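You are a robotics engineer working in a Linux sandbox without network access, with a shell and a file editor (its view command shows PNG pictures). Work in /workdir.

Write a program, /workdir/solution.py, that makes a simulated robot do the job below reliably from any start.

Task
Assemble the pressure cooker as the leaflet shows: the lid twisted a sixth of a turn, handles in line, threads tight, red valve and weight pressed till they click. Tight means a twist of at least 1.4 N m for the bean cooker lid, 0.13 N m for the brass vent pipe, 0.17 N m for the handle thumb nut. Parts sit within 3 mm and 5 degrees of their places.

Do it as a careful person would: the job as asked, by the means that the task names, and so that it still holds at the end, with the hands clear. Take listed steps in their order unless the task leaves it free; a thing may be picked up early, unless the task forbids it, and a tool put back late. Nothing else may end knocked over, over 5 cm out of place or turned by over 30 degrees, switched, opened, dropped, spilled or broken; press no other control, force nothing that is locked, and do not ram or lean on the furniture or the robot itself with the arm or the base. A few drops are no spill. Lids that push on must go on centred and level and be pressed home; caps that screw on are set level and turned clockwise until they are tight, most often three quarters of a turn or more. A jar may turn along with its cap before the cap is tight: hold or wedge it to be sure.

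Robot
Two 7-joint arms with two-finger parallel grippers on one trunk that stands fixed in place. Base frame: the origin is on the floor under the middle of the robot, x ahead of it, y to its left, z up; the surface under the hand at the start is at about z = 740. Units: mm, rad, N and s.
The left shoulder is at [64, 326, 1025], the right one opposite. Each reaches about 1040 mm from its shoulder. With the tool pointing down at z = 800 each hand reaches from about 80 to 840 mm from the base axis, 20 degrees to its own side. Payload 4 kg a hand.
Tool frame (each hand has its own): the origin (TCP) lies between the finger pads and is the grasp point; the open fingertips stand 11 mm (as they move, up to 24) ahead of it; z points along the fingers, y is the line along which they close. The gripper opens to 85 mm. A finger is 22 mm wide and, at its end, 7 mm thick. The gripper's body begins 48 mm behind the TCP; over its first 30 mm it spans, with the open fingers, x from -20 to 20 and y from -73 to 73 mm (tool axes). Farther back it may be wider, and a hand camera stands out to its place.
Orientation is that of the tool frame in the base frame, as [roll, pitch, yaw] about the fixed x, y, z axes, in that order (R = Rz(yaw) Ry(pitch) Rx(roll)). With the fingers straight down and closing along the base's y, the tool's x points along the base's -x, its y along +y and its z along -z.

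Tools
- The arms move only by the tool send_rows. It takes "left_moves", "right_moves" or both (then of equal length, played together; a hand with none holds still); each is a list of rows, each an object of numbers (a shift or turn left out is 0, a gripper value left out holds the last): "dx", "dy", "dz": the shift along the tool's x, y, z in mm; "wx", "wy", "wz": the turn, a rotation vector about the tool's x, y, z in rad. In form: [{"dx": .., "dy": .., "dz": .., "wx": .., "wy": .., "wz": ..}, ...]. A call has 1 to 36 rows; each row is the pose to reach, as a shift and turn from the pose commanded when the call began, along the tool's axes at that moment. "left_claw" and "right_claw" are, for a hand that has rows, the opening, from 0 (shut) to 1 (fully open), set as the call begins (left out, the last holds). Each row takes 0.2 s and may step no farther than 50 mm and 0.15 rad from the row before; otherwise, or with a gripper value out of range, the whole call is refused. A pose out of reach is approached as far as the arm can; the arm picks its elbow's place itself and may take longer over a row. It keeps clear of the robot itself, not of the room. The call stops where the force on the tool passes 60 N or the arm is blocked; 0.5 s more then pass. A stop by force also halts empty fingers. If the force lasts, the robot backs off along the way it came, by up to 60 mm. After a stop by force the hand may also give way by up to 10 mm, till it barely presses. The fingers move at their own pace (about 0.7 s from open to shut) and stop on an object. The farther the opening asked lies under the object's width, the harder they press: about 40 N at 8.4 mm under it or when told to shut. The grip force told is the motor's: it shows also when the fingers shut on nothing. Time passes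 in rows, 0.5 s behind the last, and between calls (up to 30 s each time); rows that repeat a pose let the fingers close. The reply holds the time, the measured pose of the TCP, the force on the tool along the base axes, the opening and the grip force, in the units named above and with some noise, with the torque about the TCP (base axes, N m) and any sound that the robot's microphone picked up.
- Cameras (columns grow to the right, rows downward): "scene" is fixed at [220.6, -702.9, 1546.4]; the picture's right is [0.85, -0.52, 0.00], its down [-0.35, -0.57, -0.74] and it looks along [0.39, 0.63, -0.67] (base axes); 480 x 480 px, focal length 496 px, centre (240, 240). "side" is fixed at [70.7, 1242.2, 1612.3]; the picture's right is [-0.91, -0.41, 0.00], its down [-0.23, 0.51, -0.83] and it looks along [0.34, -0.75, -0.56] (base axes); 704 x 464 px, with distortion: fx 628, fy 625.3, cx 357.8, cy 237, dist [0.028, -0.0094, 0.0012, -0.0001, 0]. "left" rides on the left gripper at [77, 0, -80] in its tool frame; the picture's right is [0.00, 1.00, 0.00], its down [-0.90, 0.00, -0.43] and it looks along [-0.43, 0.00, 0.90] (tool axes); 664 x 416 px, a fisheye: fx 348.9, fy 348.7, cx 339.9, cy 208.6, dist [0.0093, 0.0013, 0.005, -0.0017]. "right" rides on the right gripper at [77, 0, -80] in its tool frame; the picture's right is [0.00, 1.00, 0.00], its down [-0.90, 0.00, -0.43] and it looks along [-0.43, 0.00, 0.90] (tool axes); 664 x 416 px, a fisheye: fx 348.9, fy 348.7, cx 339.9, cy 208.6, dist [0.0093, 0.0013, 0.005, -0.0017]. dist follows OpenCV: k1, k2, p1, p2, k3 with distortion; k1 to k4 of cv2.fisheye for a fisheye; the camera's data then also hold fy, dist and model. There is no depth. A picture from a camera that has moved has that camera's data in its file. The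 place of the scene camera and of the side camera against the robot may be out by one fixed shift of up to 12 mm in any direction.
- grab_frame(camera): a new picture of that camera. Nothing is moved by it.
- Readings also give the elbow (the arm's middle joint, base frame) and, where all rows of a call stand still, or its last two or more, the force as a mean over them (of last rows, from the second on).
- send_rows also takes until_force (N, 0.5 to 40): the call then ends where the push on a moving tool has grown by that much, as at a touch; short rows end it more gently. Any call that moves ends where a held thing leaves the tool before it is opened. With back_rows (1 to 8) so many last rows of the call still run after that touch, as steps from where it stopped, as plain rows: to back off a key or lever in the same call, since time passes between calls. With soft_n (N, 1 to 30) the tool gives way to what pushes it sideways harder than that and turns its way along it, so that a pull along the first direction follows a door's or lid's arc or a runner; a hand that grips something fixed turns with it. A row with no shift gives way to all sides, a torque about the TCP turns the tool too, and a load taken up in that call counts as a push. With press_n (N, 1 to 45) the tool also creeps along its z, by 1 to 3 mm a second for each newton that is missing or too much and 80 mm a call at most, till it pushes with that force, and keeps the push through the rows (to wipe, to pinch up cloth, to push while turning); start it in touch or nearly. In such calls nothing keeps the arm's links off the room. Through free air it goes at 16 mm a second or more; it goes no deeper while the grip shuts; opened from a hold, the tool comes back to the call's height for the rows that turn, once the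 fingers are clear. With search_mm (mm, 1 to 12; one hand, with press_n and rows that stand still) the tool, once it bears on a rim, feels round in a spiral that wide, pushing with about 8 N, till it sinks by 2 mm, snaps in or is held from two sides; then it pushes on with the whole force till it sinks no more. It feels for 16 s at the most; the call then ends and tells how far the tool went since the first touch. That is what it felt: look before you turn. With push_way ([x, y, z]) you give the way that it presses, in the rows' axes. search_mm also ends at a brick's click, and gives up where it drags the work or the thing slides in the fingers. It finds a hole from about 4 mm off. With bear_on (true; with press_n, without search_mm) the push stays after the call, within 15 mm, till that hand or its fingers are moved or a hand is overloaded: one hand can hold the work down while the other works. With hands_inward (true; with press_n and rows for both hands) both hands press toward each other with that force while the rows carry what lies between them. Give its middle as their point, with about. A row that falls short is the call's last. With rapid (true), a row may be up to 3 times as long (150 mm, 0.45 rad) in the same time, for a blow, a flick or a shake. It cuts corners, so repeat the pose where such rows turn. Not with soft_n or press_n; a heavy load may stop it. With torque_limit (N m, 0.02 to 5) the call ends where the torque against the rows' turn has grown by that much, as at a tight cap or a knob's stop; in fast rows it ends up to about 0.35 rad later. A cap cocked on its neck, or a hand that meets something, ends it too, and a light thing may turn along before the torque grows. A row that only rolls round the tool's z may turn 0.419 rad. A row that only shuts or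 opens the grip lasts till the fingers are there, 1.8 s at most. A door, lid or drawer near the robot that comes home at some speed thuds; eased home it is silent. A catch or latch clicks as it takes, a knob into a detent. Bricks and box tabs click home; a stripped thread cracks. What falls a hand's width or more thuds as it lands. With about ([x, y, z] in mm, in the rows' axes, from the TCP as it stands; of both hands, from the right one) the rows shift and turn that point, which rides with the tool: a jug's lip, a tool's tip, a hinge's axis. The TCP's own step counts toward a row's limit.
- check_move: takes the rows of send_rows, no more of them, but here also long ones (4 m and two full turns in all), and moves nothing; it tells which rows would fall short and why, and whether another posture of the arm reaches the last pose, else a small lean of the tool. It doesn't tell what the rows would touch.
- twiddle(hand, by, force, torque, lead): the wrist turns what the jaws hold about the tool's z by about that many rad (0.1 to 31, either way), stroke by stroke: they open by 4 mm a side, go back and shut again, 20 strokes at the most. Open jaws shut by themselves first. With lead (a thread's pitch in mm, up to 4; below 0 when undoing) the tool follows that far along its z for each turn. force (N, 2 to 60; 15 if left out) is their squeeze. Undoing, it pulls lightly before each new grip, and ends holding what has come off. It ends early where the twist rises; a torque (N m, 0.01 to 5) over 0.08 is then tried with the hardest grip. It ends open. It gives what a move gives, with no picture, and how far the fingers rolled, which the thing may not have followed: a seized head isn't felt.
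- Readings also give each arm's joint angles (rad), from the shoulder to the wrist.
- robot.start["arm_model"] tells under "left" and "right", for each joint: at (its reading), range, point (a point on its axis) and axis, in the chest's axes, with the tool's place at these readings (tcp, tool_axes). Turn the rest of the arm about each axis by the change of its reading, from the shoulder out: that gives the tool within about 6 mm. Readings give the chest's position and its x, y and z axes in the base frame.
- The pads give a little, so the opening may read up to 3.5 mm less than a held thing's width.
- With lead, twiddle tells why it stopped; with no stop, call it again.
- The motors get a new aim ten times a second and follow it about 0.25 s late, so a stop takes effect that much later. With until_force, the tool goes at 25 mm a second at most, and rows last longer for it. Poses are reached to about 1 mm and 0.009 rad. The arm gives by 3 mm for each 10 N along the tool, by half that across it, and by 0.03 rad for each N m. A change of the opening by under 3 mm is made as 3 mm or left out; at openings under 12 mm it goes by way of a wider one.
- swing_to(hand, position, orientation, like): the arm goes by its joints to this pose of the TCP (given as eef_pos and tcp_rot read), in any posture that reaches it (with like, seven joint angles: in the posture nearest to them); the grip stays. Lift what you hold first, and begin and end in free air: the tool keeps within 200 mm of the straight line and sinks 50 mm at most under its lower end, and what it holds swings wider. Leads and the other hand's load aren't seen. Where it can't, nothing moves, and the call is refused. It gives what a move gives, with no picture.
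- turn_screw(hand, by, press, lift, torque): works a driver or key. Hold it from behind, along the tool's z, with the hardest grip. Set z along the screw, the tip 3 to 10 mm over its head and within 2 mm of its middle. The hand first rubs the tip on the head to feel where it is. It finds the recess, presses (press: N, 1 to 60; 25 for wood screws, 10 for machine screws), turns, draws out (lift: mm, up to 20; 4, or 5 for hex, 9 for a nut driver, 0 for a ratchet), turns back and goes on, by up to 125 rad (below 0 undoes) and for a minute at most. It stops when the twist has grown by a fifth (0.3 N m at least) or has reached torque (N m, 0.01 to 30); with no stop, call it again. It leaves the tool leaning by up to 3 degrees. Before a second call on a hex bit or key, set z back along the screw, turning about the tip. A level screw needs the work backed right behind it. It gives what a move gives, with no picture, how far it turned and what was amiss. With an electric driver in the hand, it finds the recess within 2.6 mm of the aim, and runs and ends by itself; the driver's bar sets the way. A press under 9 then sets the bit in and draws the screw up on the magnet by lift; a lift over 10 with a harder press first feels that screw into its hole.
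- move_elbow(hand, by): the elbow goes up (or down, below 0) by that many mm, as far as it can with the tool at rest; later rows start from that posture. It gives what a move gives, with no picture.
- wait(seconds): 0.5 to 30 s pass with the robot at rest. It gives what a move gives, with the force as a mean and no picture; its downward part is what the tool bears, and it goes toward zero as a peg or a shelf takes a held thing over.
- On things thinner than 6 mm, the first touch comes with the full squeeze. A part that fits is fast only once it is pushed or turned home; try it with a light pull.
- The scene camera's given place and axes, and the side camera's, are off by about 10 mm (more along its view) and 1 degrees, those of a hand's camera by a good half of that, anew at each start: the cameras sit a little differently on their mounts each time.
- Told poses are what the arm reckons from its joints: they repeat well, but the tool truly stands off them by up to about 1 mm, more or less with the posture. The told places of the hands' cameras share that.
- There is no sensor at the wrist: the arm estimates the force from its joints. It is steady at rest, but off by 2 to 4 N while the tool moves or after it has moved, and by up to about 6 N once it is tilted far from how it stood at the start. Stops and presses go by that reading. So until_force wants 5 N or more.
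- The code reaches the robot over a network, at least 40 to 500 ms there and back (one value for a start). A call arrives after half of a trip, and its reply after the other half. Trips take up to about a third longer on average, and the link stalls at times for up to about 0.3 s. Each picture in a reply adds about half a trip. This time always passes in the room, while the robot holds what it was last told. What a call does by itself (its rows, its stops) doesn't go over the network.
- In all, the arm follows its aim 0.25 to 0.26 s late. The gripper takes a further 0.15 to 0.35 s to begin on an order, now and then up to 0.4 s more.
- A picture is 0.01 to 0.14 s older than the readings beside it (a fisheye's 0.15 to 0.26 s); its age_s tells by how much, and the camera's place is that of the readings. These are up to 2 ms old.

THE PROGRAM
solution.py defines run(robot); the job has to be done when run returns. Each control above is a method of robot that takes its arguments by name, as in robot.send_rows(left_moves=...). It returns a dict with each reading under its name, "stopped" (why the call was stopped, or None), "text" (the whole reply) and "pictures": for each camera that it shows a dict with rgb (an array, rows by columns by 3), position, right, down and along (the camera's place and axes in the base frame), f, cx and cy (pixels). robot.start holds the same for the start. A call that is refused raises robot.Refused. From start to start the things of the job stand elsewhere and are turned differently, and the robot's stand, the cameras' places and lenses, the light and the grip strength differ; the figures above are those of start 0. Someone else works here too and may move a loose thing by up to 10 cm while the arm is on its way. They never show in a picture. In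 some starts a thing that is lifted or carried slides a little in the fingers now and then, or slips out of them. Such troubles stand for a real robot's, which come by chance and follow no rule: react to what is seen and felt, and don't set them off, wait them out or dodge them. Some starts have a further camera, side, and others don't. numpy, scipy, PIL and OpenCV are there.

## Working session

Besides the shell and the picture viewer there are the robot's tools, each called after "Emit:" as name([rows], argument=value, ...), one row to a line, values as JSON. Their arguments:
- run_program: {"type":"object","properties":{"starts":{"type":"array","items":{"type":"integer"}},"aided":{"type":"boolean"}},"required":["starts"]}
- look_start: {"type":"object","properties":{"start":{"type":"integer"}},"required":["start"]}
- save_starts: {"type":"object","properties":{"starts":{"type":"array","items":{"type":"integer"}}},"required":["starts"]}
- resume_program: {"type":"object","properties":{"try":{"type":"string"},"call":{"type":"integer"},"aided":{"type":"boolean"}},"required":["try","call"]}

Start 0 reads:
clock: 0.0
left_eef_pos: [397.0, 232.8, 1121.3]
left_tcp_rot: [-3.14, 0.002, 3.142]
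left_ft_force: [0.0, 0.0, 0.0]
left_moment: [0.0, 0.0, 0.0]
left_finger_gap: 85.3
left_grasp_force: 0.0
left_joint angles: [2.321, -0.592, 1.307, 1.555, 0.576, 1.728, 2.18]
left_elbow: [224.0, 490.9, 1377.1]
right_eef_pos: [431.2, -159.8, 1094.5]
right_tcp_rot: [3.141, 0.002, -3.14]
right_ft_force: [0.0, 0.0, 0.0]
right_moment: [0.0, 0.0, 0.0]
right_finger_gap: 85.3
right_grasp_force: 0.1
right_joint angles: [-0.136, 0.318, -0.792, 1.421, 0.225, 1.494, 2.494]
right_elbow: [185.0, -355.1, 1426.1]
chest position: [-0.0, -0.1, 1024.9]
chest axes: [[1.0, -0.0002, 0.0], [0.0002, 1.0, 0.0], [0.0, 0.0, 1.0]]
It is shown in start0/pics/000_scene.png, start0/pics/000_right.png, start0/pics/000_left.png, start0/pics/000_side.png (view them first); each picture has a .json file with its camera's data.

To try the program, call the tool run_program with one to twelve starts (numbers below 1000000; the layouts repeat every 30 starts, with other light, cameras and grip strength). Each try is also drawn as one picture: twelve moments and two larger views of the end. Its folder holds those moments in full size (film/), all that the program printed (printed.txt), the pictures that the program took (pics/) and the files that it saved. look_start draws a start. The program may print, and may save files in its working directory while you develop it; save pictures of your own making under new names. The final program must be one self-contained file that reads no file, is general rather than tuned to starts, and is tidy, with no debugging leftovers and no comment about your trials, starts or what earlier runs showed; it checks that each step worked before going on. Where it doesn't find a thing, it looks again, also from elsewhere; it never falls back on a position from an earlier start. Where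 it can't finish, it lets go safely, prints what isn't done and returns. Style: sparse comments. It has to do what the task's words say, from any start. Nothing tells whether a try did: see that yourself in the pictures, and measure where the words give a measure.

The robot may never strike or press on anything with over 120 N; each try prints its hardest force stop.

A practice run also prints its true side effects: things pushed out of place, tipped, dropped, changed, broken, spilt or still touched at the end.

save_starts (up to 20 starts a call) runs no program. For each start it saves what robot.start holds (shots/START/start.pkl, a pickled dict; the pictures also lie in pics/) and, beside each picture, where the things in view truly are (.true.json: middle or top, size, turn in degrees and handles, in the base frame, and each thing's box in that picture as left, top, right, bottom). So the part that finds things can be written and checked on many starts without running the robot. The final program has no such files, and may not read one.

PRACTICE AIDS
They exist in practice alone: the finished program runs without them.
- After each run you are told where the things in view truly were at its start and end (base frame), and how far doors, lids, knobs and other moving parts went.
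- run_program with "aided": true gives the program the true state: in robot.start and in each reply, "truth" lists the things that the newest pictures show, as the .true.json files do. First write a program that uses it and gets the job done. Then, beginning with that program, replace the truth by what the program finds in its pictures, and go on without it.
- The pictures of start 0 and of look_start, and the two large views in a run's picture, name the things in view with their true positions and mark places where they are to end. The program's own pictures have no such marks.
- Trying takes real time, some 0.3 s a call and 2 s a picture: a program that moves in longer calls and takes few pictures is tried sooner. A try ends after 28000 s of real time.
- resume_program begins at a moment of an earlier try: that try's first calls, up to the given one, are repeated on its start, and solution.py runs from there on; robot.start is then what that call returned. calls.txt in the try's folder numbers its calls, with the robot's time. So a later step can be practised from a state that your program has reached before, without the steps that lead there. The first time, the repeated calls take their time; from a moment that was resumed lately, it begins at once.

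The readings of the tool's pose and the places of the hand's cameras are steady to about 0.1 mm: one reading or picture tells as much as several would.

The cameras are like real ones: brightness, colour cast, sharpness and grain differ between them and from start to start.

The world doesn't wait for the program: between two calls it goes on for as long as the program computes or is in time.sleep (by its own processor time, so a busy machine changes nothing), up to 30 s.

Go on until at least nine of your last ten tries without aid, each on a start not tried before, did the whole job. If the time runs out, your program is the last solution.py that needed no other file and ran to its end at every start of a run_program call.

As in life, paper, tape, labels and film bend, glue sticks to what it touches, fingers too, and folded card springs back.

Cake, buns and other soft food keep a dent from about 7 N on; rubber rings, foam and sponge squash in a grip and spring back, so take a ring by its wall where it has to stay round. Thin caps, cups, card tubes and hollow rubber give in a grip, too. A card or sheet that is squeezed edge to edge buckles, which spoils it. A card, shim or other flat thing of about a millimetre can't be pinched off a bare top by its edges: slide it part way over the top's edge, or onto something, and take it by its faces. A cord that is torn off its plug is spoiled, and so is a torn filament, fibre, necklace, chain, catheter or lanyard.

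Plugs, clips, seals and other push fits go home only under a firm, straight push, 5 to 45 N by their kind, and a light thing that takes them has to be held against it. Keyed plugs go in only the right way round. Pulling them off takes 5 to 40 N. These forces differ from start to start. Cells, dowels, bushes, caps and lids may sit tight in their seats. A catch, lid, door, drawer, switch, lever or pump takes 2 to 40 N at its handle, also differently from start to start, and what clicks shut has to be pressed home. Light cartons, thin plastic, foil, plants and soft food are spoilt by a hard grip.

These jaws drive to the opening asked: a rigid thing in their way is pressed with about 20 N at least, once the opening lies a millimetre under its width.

```bash
cd /workdir; ls -laR . | head -50; for f in start0/pics/*.json; do echo $f; cat $f; echo; done; nproc; free -g; python3 -c "import numpy, scipy, cv2, PIL, sys; print(sys.version, numpy.__version__, scipy.__version__, cv2.__version__)"; pip list 2>/dev/null
```

```text
.:
total 16
drwxr-xr-x  4 agent agent 4096 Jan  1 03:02 .
drwxr-xr-x 22 root  root  4096 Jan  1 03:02 ..
drwxr-xr-x  2 agent agent 4096 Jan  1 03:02 pics
drwxr-xr-x  3 agent agent 4096 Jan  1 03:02 start0

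./pics:
total 8
drwxr-xr-x 2 agent agent 4096 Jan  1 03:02 .
drwxr-xr-x 4 agent agent 4096 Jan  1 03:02 ..

./start0:
total 12
drwxr-xr-x 3 agent agent 4096 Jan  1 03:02 .
drwxr-xr-x 4 agent agent 4096 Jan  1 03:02 ..
drwxr-xr-x 2 agent agent 4096 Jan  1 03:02 pics

./start0/pics:
total 1516
drwxr-xr-x 2 agent agent   4096 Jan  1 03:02 .
drwxr-xr-x 3 agent agent   4096 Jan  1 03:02 ..
-rw-r--r-- 1 agent agent    268 Jan  1  1970 000_left.json
-rw-r--r-- 1 agent agent 392628 Jan  1  1970 000_left.png
-rw-r--r-- 1 agent agent    269 Jan  1  1970 000_right.json
-rw-r--r-- 1 agent agent 358863 Jan  1  1970 000_right.png
-rw-r--r-- 1 agent agent    195 Jan  1  1970 000_scene.json
-rw-r--r-- 1 agent agent 355191 Jan  1  1970 000_scene.png
-rw-r--r-- 1 agent agent    274 Jan  1  1970 000_side.json
-rw-r--r-- 1 agent agent 415513 Jan  1  1970 000_side.png
start0/pics/000_left.json
{"position": [320.5, 233.7, 1199.7], "right": [0.0006, 1.0, -0.0026], "down": [0.9021, 0.0006, 0.4317], "along": [0.4317, -0.0026, -0.9021], "f": 348.9, "cx": 339.9, "cy": 208.6, "fy": 348.7, "dist": [0.0093, 0.0013, 0.005, -0.0017], "model": "fisheye", "age_s": 0.21}
start0/pics/000_right.json
{"position": [353.9, -159.2, 1174.6], "right": [-0.0005, 1.0, 0.0002], "down": [0.9023, 0.0004, 0.4313], "along": [0.4313, 0.0004, -0.9023], "f": 348.9, "cx": 339.9, "cy": 208.6, "fy": 348.7, "dist": [0.0093, 0.0013, 0.005, -0.0017], "model": "fisheye", "age_s": 0.197}
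start0/pics/000_scene.json
{"position": [220.6, -702.9, 1546.4], "right": [0.8536, -0.521, 0.0], "down": [-0.3487, -0.5714, -0.7429], "along": [0.387, 0.6341, -0.6694], "f": 495.6, "cx": 240.0, "cy": 240.0, "age_s": 0.101}
start0/pics/000_side.json
{"position": [70.7, 1242.2, 1612.3], "right": [-0.9122, -0.4097, 0.0], "down": [-0.2301, 0.5122, -0.8275], "along": [0.339, -0.7548, -0.5615], "f": 628.0, "cx": 357.8, "cy": 237.0, "fy": 625.3, "dist": [0.028, -0.0094, 0.0012, -0.0001, 0], "model": "radial", "age_s": 0.112}
2
               total        used        free      shared  buff/cache   available
Mem:               3           0           3           0           0           3
Swap:              0           0           0
3.13.15 (main, Aug  5 2026, 12:25:43) [GCC 15.3.0] 2.3.5 1.16.1 4.12.0
```

View /workdir/start0/pics/000_scene.png

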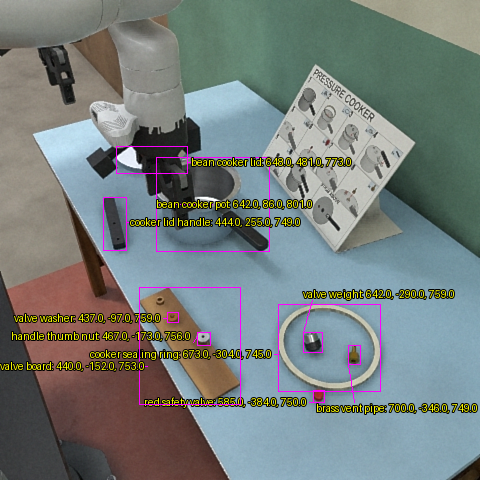

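View /workdir/start0/pics/000_right.png

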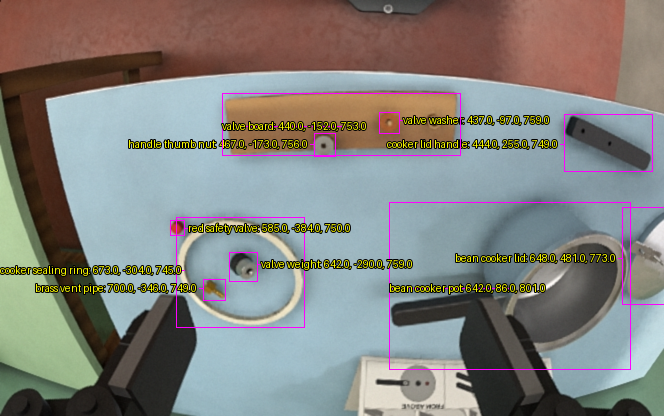

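View /workdir/start0/pics/000_left.png

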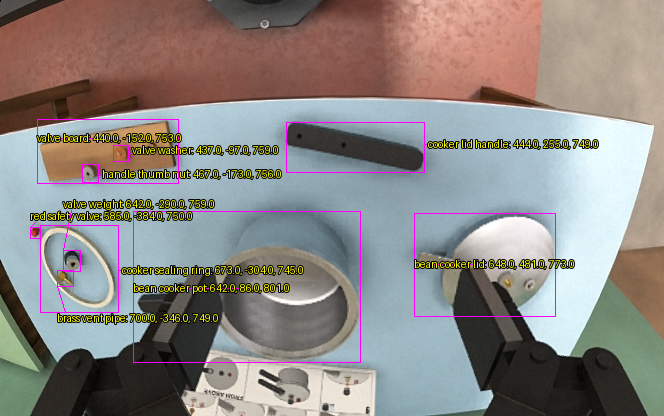

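View /workdir/start0/pics/000_side.png

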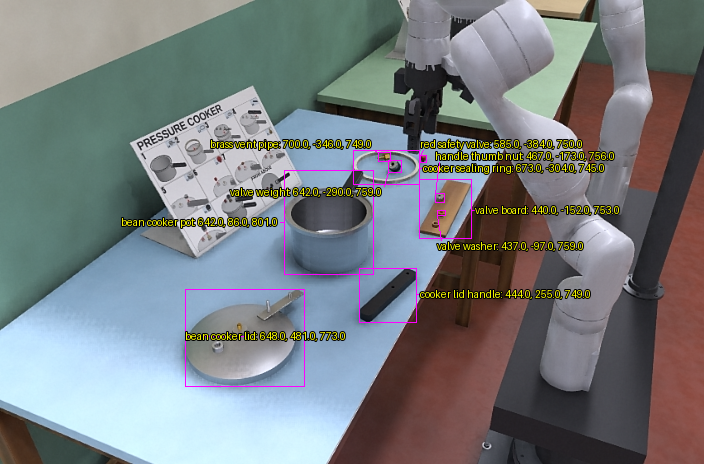

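Emit:
save_starts(starts=[0,1,2,3,4,5,6,7,8,9,10,11,12,13,14,15,16,17,18,19])

```text
shots/0: start.pkl, pics/000_scene.true.json, pics/000_right.true.json, pics/000_left.true.json, pics/000_side.true.json
shots/1: start.pkl, pics/000_scene.true.json, pics/000_right.true.json, pics/000_left.true.json, pics/000_side.true.json
shots/2: start.pkl, pics/000_scene.true.json, pics/000_right.true.json, pics/000_left.true.json, pics/000_side.true.json
shots/3: start.pkl, pics/000_scene.true.json, pics/000_right.true.json, pics/000_left.true.json, pics/000_side.true.json
shots/4: start.pkl, pics/000_scene.true.json, pics/000_right.true.json, pics/000_left.true.json, pics/000_side.true.json
shots/5: start.pkl, pics/000_scene.true.json, pics/000_right.true.json, pics/000_left.true.json, pics/000_side.true.json
shots/6: start.pkl, pics/000_scene.true.json, pics/000_right.true.json, pics/000_left.true.json, pics/000_side.true.json
shots/7: start.pkl, pics/000_scene.true.json, pics/000_right.true.json, pics/000_left.true.json, pics/000_side.true.json
shots/8: start.pkl, pics/000_scene.true.json, pics/000_right.true.json, pics/000_left.true.json, pics/000_side.true.json
shots/9: start.pkl, pics/000_scene.true.json, pics/000_right.true.json, pics/000_left.true.json, pics/000_side.true.json
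shots/10: start.pkl, pics/000_scene.true.json, pics/000_right.true.json, pics/000_left.true.json, pics/000_side.true.json
shots/11: start.pkl, pics/000_scene.true.json, pics/000_right.true.json, pics/000_left.true.json, pics/000_side.true.json
shots/12: start.pkl, pics/000_scene.true.json, pics/000_right.true.json, pics/000_left.true.json, pics/000_side.true.json
shots/13: start.pkl, pics/000_scene.true.json, pics/000_right.true.json, pics/000_left.true.json, pics/000_side.true.json
shots/14: start.pkl, pics/000_scene.true.json, pics/000_right.true.json, pics/000_left.true.json, pics/000_side.true.json
shots/15: start.pkl, pics/000_scene.true.json, pics/000_right.true.json, pics/000_left.true.json, pics/000_side.true.json
shots/16: start.pkl, pics/000_scene.true.json, pics/000_right.true.json, pics/000_left.true.json, pics/000_side.true.json
shots/17: start.pkl, pics/000_scene.true.json, pics/000_right.true.json, pics/000_left.true.json, pics/000_side.true.json
shots/18: start.pkl, pics/000_scene.true.json, pics/000_right.true.json, pics/000_left.true.json, pics/000_side.true.json
shots/19: start.pkl, pics/000_scene.true.json, pics/000_right.true.json, pics/000_left.true.json, pics/000_side.true.json
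```

Emit:
look_start(start=1)

```text
clock: 0.0
left_eef_pos: [444.7, 116.2, 1118.6]
left_tcp_rot: [-3.14, 0.003, -3.141]
left_ft_force: [0.0, 0.0, 0.0]
left_moment: [0.0, 0.0, 0.0]
left_finger_gap: 85.3
left_grasp_force: 0.0
left_joint angles: [0.192, 0.339, -0.473, 1.253, 0.152, 1.581, 2.503]
left_elbow: [196.1, 310.0, 1423.0]
right_eef_pos: [484.8, -245.9, 1039.6]
right_tcp_rot: [-3.142, 0.001, 3.14]
right_ft_force: [0.0, 0.0, 0.0]
right_moment: [0.0, 0.0, 0.0]
right_finger_gap: 85.3
right_grasp_force: 0.1
right_joint angles: [-0.532, 0.581, -1.232, 1.482, 0.55, 1.463, 2.435]
right_elbow: [249.9, -453.0, 1380.1]
chest position: [0.0, -0.1, 1025.0]
chest axes: [[1.0, -0.0002, 0.0], [0.0002, 1.0, 0.0], [0.0, 0.0, 1.0]]
pictures: runs/002_start1/pics/000_scene.png, runs/002_start1/pics/000_right.png, runs/002_start1/pics/000_left.png, runs/002_start1/pics/000_side.png
```

```bash
cd /workdir; for f in shots/0/pics/*.true.json; do echo $f; cat $f; echo; done; python3 -c "
import pickle
d=pickle.load(open('shots/0/start.pkl','rb'))
for k,v in d.items():
    if k=='pictures':
        for c,p in v.items(): print(c,{a:(b if a!='rgb' else b.shape) for a,b in p.items()})
    else: print(k,repr(v))
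"
```

```text
shots/0/pics/000_left.true.json
{"time_s": 0.0, "things": [{"name": "bean cooker pot", "centre": [642.0, 86.0, 801.0], "size": [347.0, 204.0, 123.0], "yaw": -82.0, "tilt": 0, "foot_top_z": [740.0, 863.0], "box": [133, 211, 360, 362]}, {"name": "cooker sealing ring", "centre": [673.0, -304.0, 745.0], "size": [196.0, 196.0, 10.0], "yaw": 55.0, "tilt": 0, "foot_top_z": [740.0, 750.0], "box": [40, 225, 118, 312]}, {"name": "cooker lid handle", "centre": [444.0, 255.0, 749.0], "size": [187.0, 30.0, 18.0], "yaw": 78.0, "tilt": 0, "foot_top_z": [740.0, 758.0], "box": [286, 122, 424, 172]}, {"name": "valve washer", "centre": [437.0, -97.0, 759.0], "size": [23.0, 23.0, 3.0], "yaw": -87.0, "tilt": 0, "foot_top_z": [758.0, 761.0], "box": [113, 145, 128, 161]}, {"name": "bean cooker lid", "centre": [648.0, 481.0, 773.0], "size": [272.0, 214.0, 66.0], "yaw": -107.0, "tilt": 0, "foot_top_z": [740.0, 806.0], "box": [414, 213, 555, 316]}, {"name": "handle thumb nut", "centre": [467.0, -173.0, 756.0], "size": [25.0, 24.0, 12.0], "yaw": -87.0, "tilt": 0, "foot_top_z": [750.0, 762.0], "box": [82, 164, 98, 182]}, {"name": "red safety valve", "centre": [585.0, -384.0, 750.0], "size": [18.0, 18.0, 20.0], "yaw": 62.0, "tilt": 0, "foot_top_z": [740.0, 760.0], "box": [30, 227, 40, 238]}, {"name": "brass vent pipe", "centre": [700.0, -346.0, 749.0], "size": [19.0, 22.0, 36.0], "yaw": 47.0, "tilt": 90, "foot_top_z": [740.0, 759.0], "box": [57, 270, 73, 286]}, {"name": "valve weight", "centre": [642.0, -290.0, 759.0], "size": [32.0, 32.0, 32.0], "yaw": 2.0, "tilt": 134, "foot_top_z": [734.0, 785.0], "box": [63, 250, 80, 271]}, {"name": "valve board", "centre": [440.0, -152.0, 753.0], "size": [280.0, 70.0, 26.0], "yaw": -87.0, "tilt": 0, "foot_top_z": [740.0, 766.0], "box": [37, 119,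 178, 183]}]}
shots/0/pics/000_right.true.json
{"time_s": 0.0, "things": [{"name": "bean cooker pot", "centre": [642.0, 86.0, 801.0], "size": [347.0, 204.0, 123.0], "yaw": -82.0, "tilt": 0, "foot_top_z": [740.0, 863.0], "box": [389, 202, 630, 369]}, {"name": "cooker sealing ring", "centre": [673.0, -304.0, 745.0], "size": [196.0, 196.0, 10.0], "yaw": 55.0, "tilt": 0, "foot_top_z": [740.0, 750.0], "box": [176, 217, 304, 327]}, {"name": "cooker lid handle", "centre": [444.0, 255.0, 749.0], "size": [187.0, 30.0, 18.0], "yaw": 78.0, "tilt": 0, "foot_top_z": [740.0, 758.0], "box": [564, 114, 652, 171]}, {"name": "valve washer", "centre": [437.0, -97.0, 759.0], "size": [23.0, 23.0, 3.0], "yaw": -87.0, "tilt": 0, "foot_top_z": [758.0, 761.0], "box": [379, 112, 399, 133]}, {"name": "bean cooker lid", "centre": [648.0, 481.0, 773.0], "size": [272.0, 214.0, 66.0], "yaw": -107.0, "tilt": 0, "foot_top_z": [740.0, 806.0], "box": [622, 207, 696, 304]}, {"name": "handle thumb nut", "centre": [467.0, -173.0, 756.0], "size": [25.0, 24.0, 12.0], "yaw": -87.0, "tilt": 0, "foot_top_z": [750.0, 762.0], "box": [314, 133, 335, 156]}, {"name": "red safety valve", "centre": [585.0, -384.0, 750.0], "size": [18.0, 18.0, 20.0], "yaw": 62.0, "tilt": 0, "foot_top_z": [740.0, 760.0], "box": [170, 220, 184, 235]}, {"name": "brass vent pipe", "centre": [700.0, -346.0, 749.0], "size": [19.0, 22.0, 36.0], "yaw": 47.0, "tilt": 90, "foot_top_z": [740.0, 759.0], "box": [203, 279, 225, 300]}, {"name": "valve weight", "centre": [642.0, -290.0, 759.0], "size": [32.0, 32.0, 32.0], "yaw": 2.0, "tilt": 134, "foot_top_z": [734.0, 785.0], "box": [229, 252, 257, 281]}, {"name": "valve board", "centre": [440.0, -152.0, 753.0], "size": [280.0, 70.0, 26.0], "yaw": -87.0, "tilt": 0, "foot_top_z": [740.0, 766.0], "box": [222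, 93, 460, 155]}]}
shots/0/pics/000_scene.true.json
{"time_s": 0.0, "things": [{"name": "bean cooker pot", "centre": [642.0, 86.0, 801.0], "size": [347.0, 204.0, 123.0], "yaw": -82.0, "tilt": 0, "foot_top_z": [740.0, 863.0], "box": [156, 157, 269, 251]}, {"name": "cooker sealing ring", "centre": [673.0, -304.0, 745.0], "size": [196.0, 196.0, 10.0], "yaw": 55.0, "tilt": 0, "foot_top_z": [740.0, 750.0], "box": [278, 304, 380, 391]}, {"name": "cooker lid handle", "centre": [444.0, 255.0, 749.0], "size": [187.0, 30.0, 18.0], "yaw": 78.0, "tilt": 0, "foot_top_z": [740.0, 758.0], "box": [103, 197, 126, 250]}, {"name": "valve washer", "centre": [437.0, -97.0, 759.0], "size": [23.0, 23.0, 3.0], "yaw": -87.0, "tilt": 0, "foot_top_z": [758.0, 761.0], "box": [167, 312, 178, 322]}, {"name": "bean cooker lid", "centre": [648.0, 481.0, 773.0], "size": [272.0, 214.0, 66.0], "yaw": -107.0, "tilt": 0, "foot_top_z": [740.0, 806.0], "box": [116, 146, 187, 173]}, {"name": "handle thumb nut", "centre": [467.0, -173.0, 756.0], "size": [25.0, 24.0, 12.0], "yaw": -87.0, "tilt": 0, "foot_top_z": [750.0, 762.0], "box": [197, 332, 210, 345]}, {"name": "red safety valve", "centre": [585.0, -384.0, 750.0], "size": [18.0, 18.0, 20.0], "yaw": 62.0, "tilt": 0, "foot_top_z": [740.0, 760.0], "box": [313, 390, 324, 402]}, {"name": "brass vent pipe", "centre": [700.0, -346.0, 749.0], "size": [19.0, 22.0, 36.0], "yaw": 47.0, "tilt": 90, "foot_top_z": [740.0, 759.0], "box": [348, 345, 360, 364]}, {"name": "valve weight", "centre": [642.0, -290.0, 759.0], "size": [32.0, 32.0, 32.0], "yaw": 2.0, "tilt": 134, "foot_top_z": [734.0, 785.0], "box": [303, 332, 322, 352]}, {"name": "valve board", "centre": [440.0, -152.0, 753.0], "size": [280.0, 70.0, 26.0], "yaw": -87.0, "tilt": 0, "foot_top_z": [740.0, 766.0], "box":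 [139, 287, 240, 404]}]}
shots/0/pics/000_side.true.json
{"time_s": 0.0, "things": [{"name": "bean cooker pot", "centre": [642.0, 86.0, 801.0], "size": [347.0, 204.0, 123.0], "yaw": -82.0, "tilt": 0, "foot_top_z": [740.0, 863.0], "box": [284, 170, 373, 274]}, {"name": "cooker sealing ring", "centre": [673.0, -304.0, 745.0], "size": [196.0, 196.0, 10.0], "yaw": 55.0, "tilt": 0, "foot_top_z": [740.0, 750.0], "box": [353, 150, 419, 184]}, {"name": "cooker lid handle", "centre": [444.0, 255.0, 749.0], "size": [187.0, 30.0, 18.0], "yaw": 78.0, "tilt": 0, "foot_top_z": [740.0, 758.0], "box": [359, 268, 416, 322]}, {"name": "valve washer", "centre": [437.0, -97.0, 759.0], "size": [23.0, 23.0, 3.0], "yaw": -87.0, "tilt": 0, "foot_top_z": [758.0, 761.0], "box": [437, 210, 445, 215]}, {"name": "bean cooker lid", "centre": [648.0, 481.0, 773.0], "size": [272.0, 214.0, 66.0], "yaw": -107.0, "tilt": 0, "foot_top_z": [740.0, 806.0], "box": [185, 289, 304, 386]}, {"name": "handle thumb nut", "centre": [467.0, -173.0, 756.0], "size": [25.0, 24.0, 12.0], "yaw": -87.0, "tilt": 0, "foot_top_z": [750.0, 762.0], "box": [435, 193, 444, 202]}, {"name": "red safety valve", "centre": [585.0, -384.0, 750.0], "size": [18.0, 18.0, 20.0], "yaw": 62.0, "tilt": 0, "foot_top_z": [740.0, 760.0], "box": [420, 155, 426, 162]}, {"name": "brass vent pipe", "centre": [700.0, -346.0, 749.0], "size": [19.0, 22.0, 36.0], "yaw": 47.0, "tilt": 90, "foot_top_z": [740.0, 759.0], "box": [378, 152, 390, 161]}, {"name": "valve weight", "centre": [642.0, -290.0, 759.0], "size": [32.0, 32.0, 32.0], "yaw": 2.0, "tilt": 134, "foot_top_z": [734.0, 785.0], "box": [388, 160, 401, 172]}, {"name": "valve board", "centre": [440.0, -152.0, 753.0], "size": [280.0, 70.0, 26.0], "yaw": -87.0, "tilt": 0, "foot_top_z": [740.0, 766.0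], "box": [419, 179, 471, 238]}]}
stopped None
text 'clock: 0.0\nleft_eef_pos: [397.0, 232.8, 1121.3]\nleft_tcp_rot: [-3.14, 0.002, 3.142]\nleft_ft_force: [0.0, 0.0, 0.0]\nleft_moment: [0.0, 0.0, 0.0]\nleft_finger_gap: 85.3\nleft_grasp_force: 0.0\nleft_joint angles: [2.321, -0.592, 1.307, 1.555, 0.576, 1.728, 2.18]\nleft_elbow: [224.0, 490.9, 1377.1]\nright_eef_pos: [431.2, -159.8, 1094.5]\nright_tcp_rot: [3.141, 0.002, -3.14]\nright_ft_force: [0.0, 0.0, 0.0]\nright_moment: [0.0, 0.0, 0.0]\nright_finger_gap: 85.3\nright_grasp_force: 0.1\nright_joint angles: [-0.136, 0.318, -0.792, 1.421, 0.225, 1.494, 2.494]\nright_elbow: [185.0, -355.1, 1426.1]\nchest position: [-0.0, -0.1, 1024.9]\nchest axes: [[1.0, -0.0002, 0.0], [0.0002, 1.0, 0.0], [0.0, 0.0, 1.0]]'
clock 0.0
left_eef_pos [397.0, 232.8, 1121.3]
left_tcp_rot [-3.14, 0.002, 3.142]
left_ft_force [0.0, 0.0, 0.0]
left_moment [0.0, 0.0, 0.0]
left_finger_gap 85.3
left_grasp_force 0.0
left_joint angles [2.321, -0.592, 1.307, 1.555, 0.576, 1.728, 2.18]
left_elbow [224.0, 490.9, 1377.1]
right_eef_pos [431.2, -159.8, 1094.5]
right_tcp_rot [3.141, 0.002, -3.14]
right_ft_force [0.0, 0.0, 0.0]
right_moment [0.0, 0.0, 0.0]
right_finger_gap 85.3
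right_grasp_force 0.1
right_joint angles [-0.136, 0.318, -0.792, 1.421, 0.225, 1.494, 2.494]
right_elbow [185.0, -355.1, 1426.1]
chest position [-0.0, -0.1, 1024.9]
chest axes [[1.0, -0.0002, 0.0], [0.0002, 1.0, 0.0], [0.0, 0.0, 1.0]]
scene {'position': array([ 220.6, -702.9, 1546.4]), 'right': array([ 0.8536, -0.521 ,  0.    ]), 'down': array([-0.3487, -0.5714, -0.7429]), 'along': array([ 0.387 ,  0.6341, -0.6694]), 'f': 495.6, 'cx': 240.0, 'cy': 240.0, 'age_s': 0.101, 'rgb': (480, 480, 3)}
right {'position': array([ 353.9, -159.2, 1174.6]), 'right': array([-5.e-04,  1.e+00,  2.e-04]), 'down': array([9.023e-01, 4.000e-04, 4.313e-01]), 'along': array([ 4.313e-01,  4.000e-04, -9.023e-01]), 'f': 348.9, 'cx': 339.9, 'cy': 208.6, 'fy': 348.7, 'dist': array([ 0.0093,  0.0013,  0.005 , -0.0017]), 'model': 'fisheye', 'age_s': 0.197, 'rgb': (416, 664, 3)}
left {'position': array([ 320.5,  233.7, 1199.7]), 'right': array([ 6.0e-04,  1.0e+00, -2.6e-03]), 'down': array([9.021e-01, 6.000e-04, 4.317e-01]), 'along': array([ 0.4317, -0.0026, -0.9021]), 'f': 348.9, 'cx': 339.9, 'cy': 208.6, 'fy': 348.7, 'dist': array([ 0.0093,  0.0013,  0.005 , -0.0017]), 'model': 'fisheye', 'age_s': 0.21, 'rgb': (416, 664, 3)}
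side {'position': array([  70.7, 1242.2, 1612.3]), 'right': array([-0.9122, -0.4097,  0.    ]), 'down': array([-0.2301,  0.5122, -0.8275]), 'along': array([ 0.339 , -0.7548, -0.5615]), 'f': 628.0, 'cx': 357.8, 'cy': 237.0, 'fy': 625.3, 'dist': array([ 0.028 , -0.0094,  0.0012, -0.0001,  0.    ]), 'model': 'radial', 'age_s': 0.112, 'rgb': (464, 704, 3)}
arm_model {'left': {'at': [2.32111, -0.59167, 1.30743, 1.55474, 0.57648, 1.72753, 2.17974], 'range': [[-3.05433, 3.05433], [-2.19911, 2.19911], [-3.05433, 3.05433], [0.03491, 2.53073], [-3.05433, 3.05433], [-2.04204, 2.04204], [-3.05433, 3.05433]], 'point': [[60.0, 330.0, -128.4], [63.9, 326.3, 0.0], [148.6, 407.8, 174.6], [223.9, 491.0, 352.7], [337.0, 319.6, 389.1], [396.6, 233.7, 405.9], [396.7, 233.3, 238.5]], 'axis': [[0.0, 0.0, -1.0], [0.7314, -0.6819, 0.0], [0.3803, 0.4079, 0.8301], [0.7369, 0.4087, -0.5384], [0.5649, -0.8098, 0.1585], [0.8202, 0.5721, -0.0002], [0.0012, -0.0022, -1.0]], 'slides': [False, False, False, False, False, False, False], 'tcp': [396.9, 233.0, 96.4], 'tool_axes': [[-1.0, -0.0002, -0.0012], [-0.0002, 1.0, -0.0022], [0.0012, -0.0022, -1.0]]}, 'right': {'at': [-0.13631, 0.31748, -0.79308, 1.42087, 0.22515, 1.49487, 2.49442], 'range': [[-3.05433, 3.05433], [-2.19911, 2.19911], [-3.05433, 3.05433], [0.03491, 2.53073], [-3.05433, 3.05433], [-2.04204, 2.04204], [-3.05433, 3.05433]], 'point': [[60.0, -330.0, -128.4], [59.3, -335.3, 0.0], [123.5, -350.6, 199.9], [184.9, -354.5, 401.1], [346.9, -224.0, 387.0], [431.0, -160.0, 379.1], [431.1, -159.8, 211.6]], 'axis': [[0.0, 0.0, 1.0], [0.1358, 0.9907, 0.0], [-0.3093, 0.0424, -0.95], [-0.5752, 0.7872, 0.2225], [-0.7949, -0.6021, 0.0748], [-0.6038, 0.7972, -0.0001], [-0.001, -0.0006, 1.0]], 'slides': [False, False, False, False, False, False, False], 'tcp':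 [431.2, -159.7, 69.6], 'tool_axes': [[-1.0, -0.0011, -0.001], [-0.0011, 1.0, 0.0006], [0.001, 0.0006, -1.0]]}}
```

View /workdir/runs/002_start1/pics/000_scene.png

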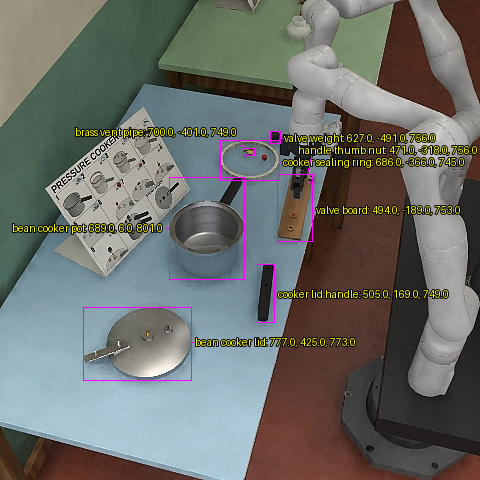

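Emit:
save_starts(starts=[20,21,22,23,24,25,26,27,28,29])

```text
shots/20: start.pkl, pics/000_scene.true.json, pics/000_right.true.json, pics/000_left.true.json, pics/000_side.true.json
shots/21: start.pkl, pics/000_scene.true.json, pics/000_right.true.json, pics/000_left.true.json, pics/000_side.true.json
shots/22: start.pkl, pics/000_scene.true.json, pics/000_right.true.json, pics/000_left.true.json, pics/000_side.true.json
shots/23: start.pkl, pics/000_scene.true.json, pics/000_right.true.json, pics/000_left.true.json, pics/000_side.true.json
shots/24: start.pkl, pics/000_scene.true.json, pics/000_right.true.json, pics/000_left.true.json, pics/000_side.true.json
shots/25: start.pkl, pics/000_scene.true.json, pics/000_right.true.json, pics/000_left.true.json, pics/000_side.true.json
shots/26: start.pkl, pics/000_scene.true.json, pics/000_right.true.json, pics/000_left.true.json, pics/000_side.true.json
shots/27: start.pkl, pics/000_scene.true.json, pics/000_right.true.json, pics/000_left.true.json, pics/000_side.true.json
shots/28: start.pkl, pics/000_scene.true.json, pics/000_right.true.json, pics/000_left.true.json, pics/000_side.true.json
shots/29: start.pkl, pics/000_scene.true.json, pics/000_right.true.json, pics/000_left.true.json, pics/000_side.true.json
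```

```bash
cd /workdir; mkdir -p dev; cat > dev/tab.py <<'E'
import json,glob,pickle
T={}
for s in range(30):
    th={}
    for f in glob.glob(f'shots/{s}/pics/*.true.json'):
        for t in json.load(open(f))['things']: th[t['name']]=t
    T[s]=th
names=sorted({n for th in T.values() for n in th})
for n in names:
    print(n, {tuple(th[n]['size']) for th in T.values() if n in th})
    print('  '+' | '.join(f"{s}:{[int(v) for v in th[n]['centre']]} y{int(th[n]['yaw'])} t{th[n]['tilt']}".replace(', ',',') for s,th in T.items() if n in th))
for s in range(30):
    d=pickle.load(open(f'shots/{s}/start.pkl','rb'))
    print(s,list(d['pictures']),d['left_eef_pos'],d['right_eef_pos'],d['chest position'],d['pictures']['left']['f'],d['pictures']['left']['rgb'].shape)
E
python3 dev/tab.py
```

```text
bean cooker lid {(272.0, 214.0, 66.0)}
  0:[648,481,773] y-107 t0 | 1:[777,425,773] y40 t0 | 2:[691,318,773] y-116 t0 | 3:[738,416,773] y121 t0 | 4:[651,401,773] y27 t0 | 5:[671,408,773] y115 t0 | 6:[693,297,773] y156 t0 | 7:[615,388,773] y165 t0 | 8:[727,251,773] y4 t0 | 9:[705,511,773] y79 t0 | 10:[678,560,773] y14 t0 | 11:[723,208,773] y87 t0 | 12:[688,234,773] y109 t0 | 13:[729,351,773] y175 t0 | 14:[758,506,773] y-178 t0 | 15:[635,408,773] y114 t0 | 16:[789,418,773] y12 t0 | 17:[665,472,773] y20 t0 | 18:[722,290,773] y6 t0 | 19:[692,422,773] y130 t0 | 20:[658,378,773] y58 t0 | 21:[617,315,773] y102 t0 | 22:[714,279,773] y-66 t0 | 23:[711,362,773] y177 t0 | 24:[667,218,773] y-103 t0 | 25:[632,469,773] y116 t0 | 26:[660,352,773] y169 t0 | 27:[662,293,773] y-180 t0 | 28:[634,402,773] y96 t0 | 29:[629,320,773] y179 t0
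bean cooker pot {(347.0, 204.0, 123.0)}
  0:[642,86,801] y-82 t0 | 1:[689,6,801] y-97 t0 | 2:[708,-99,801] y-99 t0 | 3:[745,-20,801] y-104 t0 | 4:[600,-32,801] y-90 t0 | 5:[651,-19,801] y-96 t0 | 6:[650,-82,801] y-90 t0 | 7:[621,5,801] y-93 t0 | 8:[738,-131,801] y-85 t0 | 9:[759,65,801] y-83 t0 | 10:[703,113,801] y-100 t0 | 11:[701,-138,801] y-85 t0 | 12:[650,-132,801] y-90 t0 | 13:[695,-35,801] y-93 t0 | 14:[721,109,801] y-83 t0 | 15:[626,9,801] y-93 t0 | 16:[650,-32,801] y-90 t0 | 17:[652,58,801] y-87 t0 | 18:[693,-136,801] y-84 t0 | 19:[707,14,801] y-97 t0 | 20:[652,-18,801] y-89 t0 | 21:[638,-69,801] y-78 t0 | 22:[650,-82,801] y-90 t0 | 23:[696,11,801] y-92 t0 | 24:[650,-132,801] y-90 t0 | 25:[657,59,801] y-108 t0 | 26:[612,-44,801] y-90 t0 | 27:[672,-84,801] y-86 t0 | 28:[641,3,801] y-89 t0 | 29:[613,-24,801] y-88 t0
brass vent pipe {(19.0, 22.0, 36.0)}
  0:[700,-346,749] y47 t90 | 1:[700,-401,749] y3 t90 | 2:[857,-436,750] y179 t90 | 3:[694,-305,750] y-44 t90 | 4:[586,-402,749] y163 t90 | 5:[439,-269,759] y93 t90 | 6:[717,-321,749] y1 t90 | 7:[540,-347,748] y128 t106 | 8:[673,-491,751] y43 t85 | 9:[511,18,749] y-27 t90 | 10:[549,-291,759] y-64 t90 | 11:[580,-548,749] y-88 t90 | 12:[449,-426,749] y-105 t90 | 13:[454,-406,749] y94 t90 | 14:[511,59,749] y-10 t90 | 15:[409,-9,749] y41 t90 | 16:[717,-363,749] y108 t90 | 17:[434,-256,759] y179 t90 | 18:[452,-298,752] y176 t80 | 19:[760,-301,749] y69 t90 | 20:[450,-413,759] y-87 t90 | 21:[473,-490,749] y175 t90 | 22:[777,-186,749] y5 t90 | 23:[637,-391,749] y49 t90 | 24:[639,-512,750] y43 t92 | 25:[759,-201,749] y28 t90 | 26:[612,-273,759] y102 t90 | 27:[706,-410,749] y-25 t90 | 28:[736,-304,749] y-54 t90 | 29:[400,-238,749] y-25 t90
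cooker lid handle {(187.0, 30.0, 18.0)}
  0:[444,255,749] y78 t0 | 1:[505,169,749] y98 t0 | 2:[483,74,749] y-79 t0 | 3:[542,103,749] y-76 t0 | 4:[424,100,749] y-85 t0 | 5:[432,84,749] y-99 t0 | 6:[481,98,749] y-82 t0 | 7:[426,226,749] y-87 t0 | 8:[554,3,749] y-110 t0 | 9:[587,231,749] y-99 t0 | 10:[520,257,749] y77 t0 | 11:[513,-27,749] y105 t0 | 12:[500,134,749] y95 t0 | 13:[524,179,749] y-104 t0 | 14:[535,220,749] y-99 t0 | 15:[441,235,749] y-95 t0 | 16:[540,302,749] y130 t0 | 17:[484,283,749] y177 t0 | 18:[523,132,749] y-103 t0 | 19:[488,107,749] y-85 t0 | 20:[472,19,749] y-74 t0 | 21:[436,142,749] y-88 t0 | 22:[480,121,749] y-81 t0 | 23:[516,131,749] y-97 t0 | 24:[479,52,749] y-95 t0 | 25:[427,217,749] y-89 t0 | 26:[439,172,749] y-102 t0 | 27:[508,58,749] y-94 t0 | 28:[443,227,749] y-62 t0 | 29:[443,142,749] y93 t0
cooker sealing ring {(196.0, 196.0, 10.0)}
  0:[673,-304,745] y55 t0 | 1:[686,-366,745] y-81 t0 | 2:[780,-418,745] y-9 t0 | 3:[733,-373,745] y-75 t0 | 4:[707,-404,745] y-65 t0 | 5:[826,-387,745] y-123 t0 | 6:[696,-433,745] y-77 t0 | 7:[642,-308,745] y-88 t0 | 8:[744,-478,745] y-91 t0 | 9:[775,-251,745] y-84 t0 | 10:[707,-344,745] y-146 t0 | 11:[750,-581,745] y79 t0 | 12:[764,-524,745] y0 t0 | 13:[696,-374,745] y-101 t0 | 14:[812,-334,745] y-70 t0 | 15:[678,-291,745] y-88 t0 | 16:[775,-358,745] y168 t0 | 17:[821,-324,745] y71 t0 | 18:[814,-526,745] y16 t0 | 19:[719,-416,745] y-174 t0 | 20:[654,-430,745] y-95 t0 | 21:[700,-444,745] y39 t0 | 22:[755,-422,745] y-104 t0 | 23:[673,-378,745] y98 t0 | 24:[702,-467,745] y7 t0 | 25:[678,-289,745] y-79 t0 | 26:[633,-357,745] y-99 t0 | 27:[720,-430,745] y-79 t0 | 28:[662,-308,745] y-89 t0 | 29:[741,-351,745] y-84 t0
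handle thumb nut {(25.0, 24.0, 12.0)}
  0:[467,-173,756] y-87 t0 | 1:[471,-318,756] y161 t0 | 2:[472,-417,752] y-22 t37 | 3:[658,-408,753] y12 t43 | 4:[411,-102,746] y-78 t0 | 5:[602,-382,746] y97 t0 | 6:[593,-452,752] y134 t37 | 7:[418,-344,751] y5 t26 | 8:[745,-382,756] y-79 t0 | 9:[782,-355,752] y66 t41 | 10:[464,-169,746] y159 t0 | 11:[547,-477,746] y-165 t0 | 12:[625,-605,746] y14 t0 | 13:[844,-392,746] y26 t0 | 14:[516,-20,756] y-65 t0 | 15:[545,-277,746] y148 t0 | 16:[723,-267,752] y-113 t36 | 17:[505,104,746] y-111 t0 | 18:[495,-57,746] y-32 t0 | 19:[798,-255,746] y-38 t0 | 20:[712,-355,756] y32 t0 | 21:[570,-342,746] y-37 t0 | 22:[596,-512,746] y0 t0 | 23:[606,-209,746] y16 t0 | 24:[838,-358,746] y133 t0 | 25:[535,-283,746] y-129 t0 | 26:[430,-33,746] y156 t0 | 27:[528,-477,746] y-131 t0 | 28:[553,-381,746] y-29 t0 | 29:[605,-304,746] y-86 t0
red safety valve {(18.0, 18.0, 20.0)}
  0:[585,-384,750] y62 t0 | 1:[639,-381,750] y-104 t0 | 2:[448,-221,750] y-9 t0 | 3:[740,-357,750] y92 t0 | 4:[736,-146,750] y-131 t0 | 5:[494,-446,750] y27 t0 | 6:[794,-151,750] y52 t0 | 7:[464,-25,750] y119 t0 | 8:[519,-182,750] y155 t0 | 9:[693,-293,760] y166 t0 | 10:[463,-338,750] y92 t0 | 11:[741,-382,750] y148 t0 | 12:[451,-351,750] y-156 t0 | 13:[620,-244,750] y-140 t180 | 14:[634,-149,750] y-122 t0 | 15:[402,-333,750] y75 t0 | 16:[603,182,750] y132 t0 | 17:[431,137,750] y49 t0 | 18:[570,-380,750] y-22 t0 | 19:[492,-181,760] y-72 t0 | 20:[444,-122,750] y83 t0 | 21:[619,-306,750] y-86 t0 | 22:[510,-44,750] y-72 t0 | 23:[444,157,750] y-37 t0 | 24:[668,-416,750] y25 t0 | 25:[735,-272,750] y-173 t0 | 26:[689,-357,750] y-153 t180 | 27:[448,-8,750] y76 t0 | 28:[410,-191,750] y163 t0 | 29:[677,-470,750] y-135 t0
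valve board {(280.0, 70.0, 26.0)}
  0:[440,-152,753] y-87 t0 | 1:[494,-189,753] y-87 t0 | 2:[515,-300,753] y-90 t0 | 3:[547,-172,753] y-88 t0 | 4:[455,-275,753] y-93 t0 | 5:[459,-239,753] y-82 t0 | 6:[498,-304,753] y-91 t0 | 7:[465,-200,753] y-90 t0 | 8:[544,-378,753] y-88 t0 | 9:[562,-165,753] y-89 t0 | 10:[515,-150,753] y-90 t0 | 11:[529,-293,753] y-91 t0 | 12:[515,-350,753] y-90 t0 | 13:[523,-206,753] y-91 t0 | 14:[550,-139,753] y-90 t0 | 15:[465,-200,753] y-90 t0 | 16:[511,-266,753] y-88 t0 | 17:[444,-160,753] y-87 t0 | 18:[497,-322,753] y-88 t0 | 19:[513,-176,753] y-92 t0 | 20:[448,-345,753] y-95 t0 | 21:[450,-341,753] y-85 t0 | 22:[513,-264,753] y-90 t0 | 23:[503,-147,753] y-91 t0 | 24:[493,-336,753] y-88 t0 | 25:[447,-189,753] y-85 t0 | 26:[450,-274,753] y-89 t0 | 27:[492,-284,753] y-89 t0 | 28:[465,-200,753] y-90 t0 | 29:[465,-250,753] y-90 t0
valve washer {(23.0, 23.0, 3.0)}
  0:[437,-97,759] y-87 t0 | 1:[490,-134,759] y-87 t0 | 2:[515,-245,759] y-90 t0 | 3:[545,-117,759] y-88 t0 | 4:[459,-220,759] y-93 t0 | 5:[451,-184,759] y-82 t0 | 6:[499,-249,759] y-91 t0 | 7:[465,-145,759] y-90 t0 | 8:[542,-323,759] y-88 t0 | 9:[561,-110,759] y-89 t0 | 10:[515,-95,759] y-90 t0 | 11:[529,-238,759] y-91 t0 | 12:[515,-295,759] y-90 t0 | 13:[524,-151,759] y-91 t0 | 14:[550,-84,759] y-90 t0 | 15:[465,-145,759] y-90 t0 | 16:[509,-211,759] y-88 t0 | 17:[441,-105,759] y-87 t0 | 18:[495,-267,759] y-88 t0 | 19:[514,-121,759] y-92 t0 | 20:[453,-290,759] y-95 t0 | 21:[445,-286,759] y-85 t0 | 22:[513,-209,759] y-90 t0 | 23:[504,-92,759] y-91 t0 | 24:[491,-281,759] y-88 t0 | 25:[442,-134,759] y-85 t0 | 26:[449,-219,759] y-89 t0 | 27:[491,-229,759] y-89 t0 | 28:[465,-145,759] y-90 t0 | 29:[465,-195,759] y-90 t0
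valve weight {(32.0, 32.0, 32.0)}
  0:[642,-290,759] y2 t134 | 1:[627,-491,756] y156 t0 | 2:[472,-138,756] y-40 t0 | 3:[573,-445,756] y112 t0 | 4:[401,-39,756] y-8 t0 | 5:[863,-230,759] y12 t134 | 6:[591,-317,756] y-136 t180 | 7:[696,-383,766] y-62 t0 | 8:[536,-514,766] y-47 t0 | 9:[549,-268,766] y23 t0 | 10:[693,-364,755] y-161 t83 | 11:[793,-377,756] y-48 t0 | 12:[707,-358,756] y151 t0 | 13:[743,-296,766] y-177 t0 | 14:[567,-249,766] y-59 t0 | 15:[522,-389,755] y-30 t83 | 16:[602,-240,756] y-74 t0 | 17:[532,-223,756] y-25 t0 | 18:[779,-555,756] y146 t0 | 19:[459,-95,756] y-172 t0 | 20:[540,-372,756] y-82 t0 | 21:[411,-27,756] y-64 t0 | 22:[745,-267,756] y110 t180 | 23:[483,-307,756] y-79 t0 | 24:[628,-356,756] y-43 t0 | 25:[629,-312,756] y-76 t0 | 26:[561,-414,766] y-122 t0 | 27:[766,-463,756] y16 t0 | 28:[606,-263,756] y-5 t0 | 29:[528,-243,756] y-140 t0
0 ['scene', 'right', 'left', 'side'] [397.0, 232.8, 1121.3] [431.2, -159.8, 1094.5] [-0.0, -0.1, 1024.9] 348.9 (416, 664, 3)
1 ['scene', 'right', 'left', 'side'] [444.7, 116.2, 1118.6] [484.8, -245.9, 1039.6] [0.0, -0.1, 1025.0] 348.9 (416, 664, 3)
2 ['scene', 'right', 'left', 'side'] [435.2, 148.8, 1126.3] [430.9, -160.9, 1132.8] [-0.0, 0.0, 1024.7] 348.9 (416, 664, 3)
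3 ['scene', 'right', 'left', 'side'] [511.6, 183.5, 1042.6] [482.6, -249.7, 1046.7] [0.1, 0.0, 1024.9] 348.9 (416, 664, 3)
4 ['scene', 'right', 'left', 'side'] [412.5, 202.0, 1085.4] [424.3, -178.6, 1122.5] [0.0, -0.2, 1024.8] 348.9 (416, 664, 3)
5 ['scene', 'right', 'left', 'side'] [446.6, 107.3, 1109.0] [512.9, -278.5, 1035.3] [0.2, 0.1, 1024.9] 348.9 (416, 664, 3)
6 ['scene', 'right', 'left', 'side'] [426.4, 171.5, 1071.9] [419.2, -188.5, 1112.2] [0.1, -0.2, 1024.9] 348.9 (416, 664, 3)
7 ['scene', 'right', 'left', 'side'] [418.9, 189.0, 1121.7] [445.5, -113.7, 1084.4] [0.1, -0.0, 1024.8] 348.9 (416, 664, 3)
8 ['scene', 'right', 'left', 'side'] [370.9, 63.7, 1134.8] [473.1, -267.3, 1030.9] [0.1, 0.0, 1024.9] 348.9 (416, 664, 3)
9 ['scene', 'right', 'left', 'side'] [383.8, 252.9, 1122.3] [512.5, -181.7, 1040.7] [0.2, 0.1, 1024.8] 348.9 (416, 664, 3)
10 ['scene', 'right', 'left', 'side'] [497.3, 289.7, 1079.5] [517.5, -166.6, 1028.2] [0.2, 0.0, 1024.9] 348.9 (416, 664, 3)
11 ['scene', 'right', 'left', 'side'] [371.1, 62.0, 1134.4] [428.2, -335.5, 1061.2] [0.1, 0.0, 1024.9] 348.9 (416, 664, 3)
12 ['scene', 'right', 'left', 'side'] [435.0, 147.8, 1116.3] [407.7, -212.6, 1091.6] [0.0, -0.1, 1024.8] 348.9 (416, 664, 3)
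13 ['scene', 'right', 'left', 'side'] [510.9, 185.3, 1044.5] [424.8, -176.1, 1113.8] [-0.1, -0.1, 1024.9] 348.9 (416, 664, 3)
14 ['scene', 'right', 'left', 'side'] [498.5, 351.6, 1083.1] [436.5, -143.7, 1119.0] [0.0, -0.0, 1024.9] 348.9 (416, 664, 3)
15 ['scene', 'right', 'left', 'side'] [509.4, 189.6, 1030.1] [440.4, -133.2, 1129.0] [-0.0, -0.1, 1025.0] 348.9 (416, 664, 3)
16 ['scene', 'right', 'left', 'side'] [462.2, 285.7, 1033.2] [453.6, -75.8, 1073.4] [0.1, 0.1, 1024.8] 348.9 (416, 664, 3)
17 ['scene', 'right', 'left', 'side'] [393.3, 238.4, 1126.1] [453.7, -72.8, 1074.5] [-0.1, -0.0, 1024.8] 348.9 (416, 664, 3)
18 ['scene', 'right', 'left', 'side'] [452.8, 81.8, 1035.8] [454.6, -298.2, 1108.1] [0.1, 0.1, 1024.9] 348.9 (416, 664, 3)
19 ['scene', 'right', 'left', 'side'] [485.3, 244.3, 1060.4] [438.0, -140.2, 1110.9] [-0.2, 0.1, 1024.9] 348.9 (416, 664, 3)
20 ['scene', 'right', 'left', 'side'] [486.9, 241.6, 1048.2] [471.5, -270.2, 1095.2] [0.1, 0.0, 1024.8] 348.9 (416, 664, 3)
21 ['scene', 'right', 'left', 'side'] [436.0, 145.6, 1049.4] [515.8, -170.2, 1036.3] [0.0, -0.1, 1024.9] 348.9 (416, 664, 3)
22 ['scene', 'right', 'left', 'side'] [423.6, 178.8, 1092.5] [434.2, -151.1, 1049.9] [0.1, -0.0, 1024.8] 348.9 (416, 664, 3)
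23 ['scene', 'right', 'left', 'side'] [397.8, 230.7, 1125.3] [368.0, -81.4, 1132.5] [0.1, 0.1, 1024.8] 348.9 (416, 664, 3)
24 ['scene', 'right', 'left', 'side'] [365.6, 87.5, 1134.5] [382.9, -255.4, 1118.8] [-0.1, 0.0, 1024.8] 348.9 (416, 664, 3)
25 ['scene', 'right', 'left', 'side'] [403.8, 219.1, 1110.8] [431.7, -159.9, 1068.3] [-0.0, 0.1, 1024.8] 348.9 (416, 664, 3)
26 ['scene', 'right', 'left', 'side'] [438.7, 137.4, 1100.9] [502.0, -209.1, 1046.3] [0.1, 0.3, 1024.8] 348.9 (416, 664, 3)
27 ['scene', 'right', 'left', 'side'] [426.9, 171.4, 1068.9] [428.7, -168.0, 1095.0] [-0.1, -0.0, 1025.0] 348.9 (416, 664, 3)
28 ['scene', 'right', 'left', 'side'] [418.8, 190.8, 1106.0] [443.7, -118.8, 1074.6] [0.1, -0.0, 1024.8] 348.9 (416, 664, 3)
29 ['scene', 'right', 'left', 'side'] [446.6, 112.7, 1054.9] [425.7, -175.4, 1110.5] [0.1, 0.1, 1024.8] 348.9 (416, 664, 3)
```

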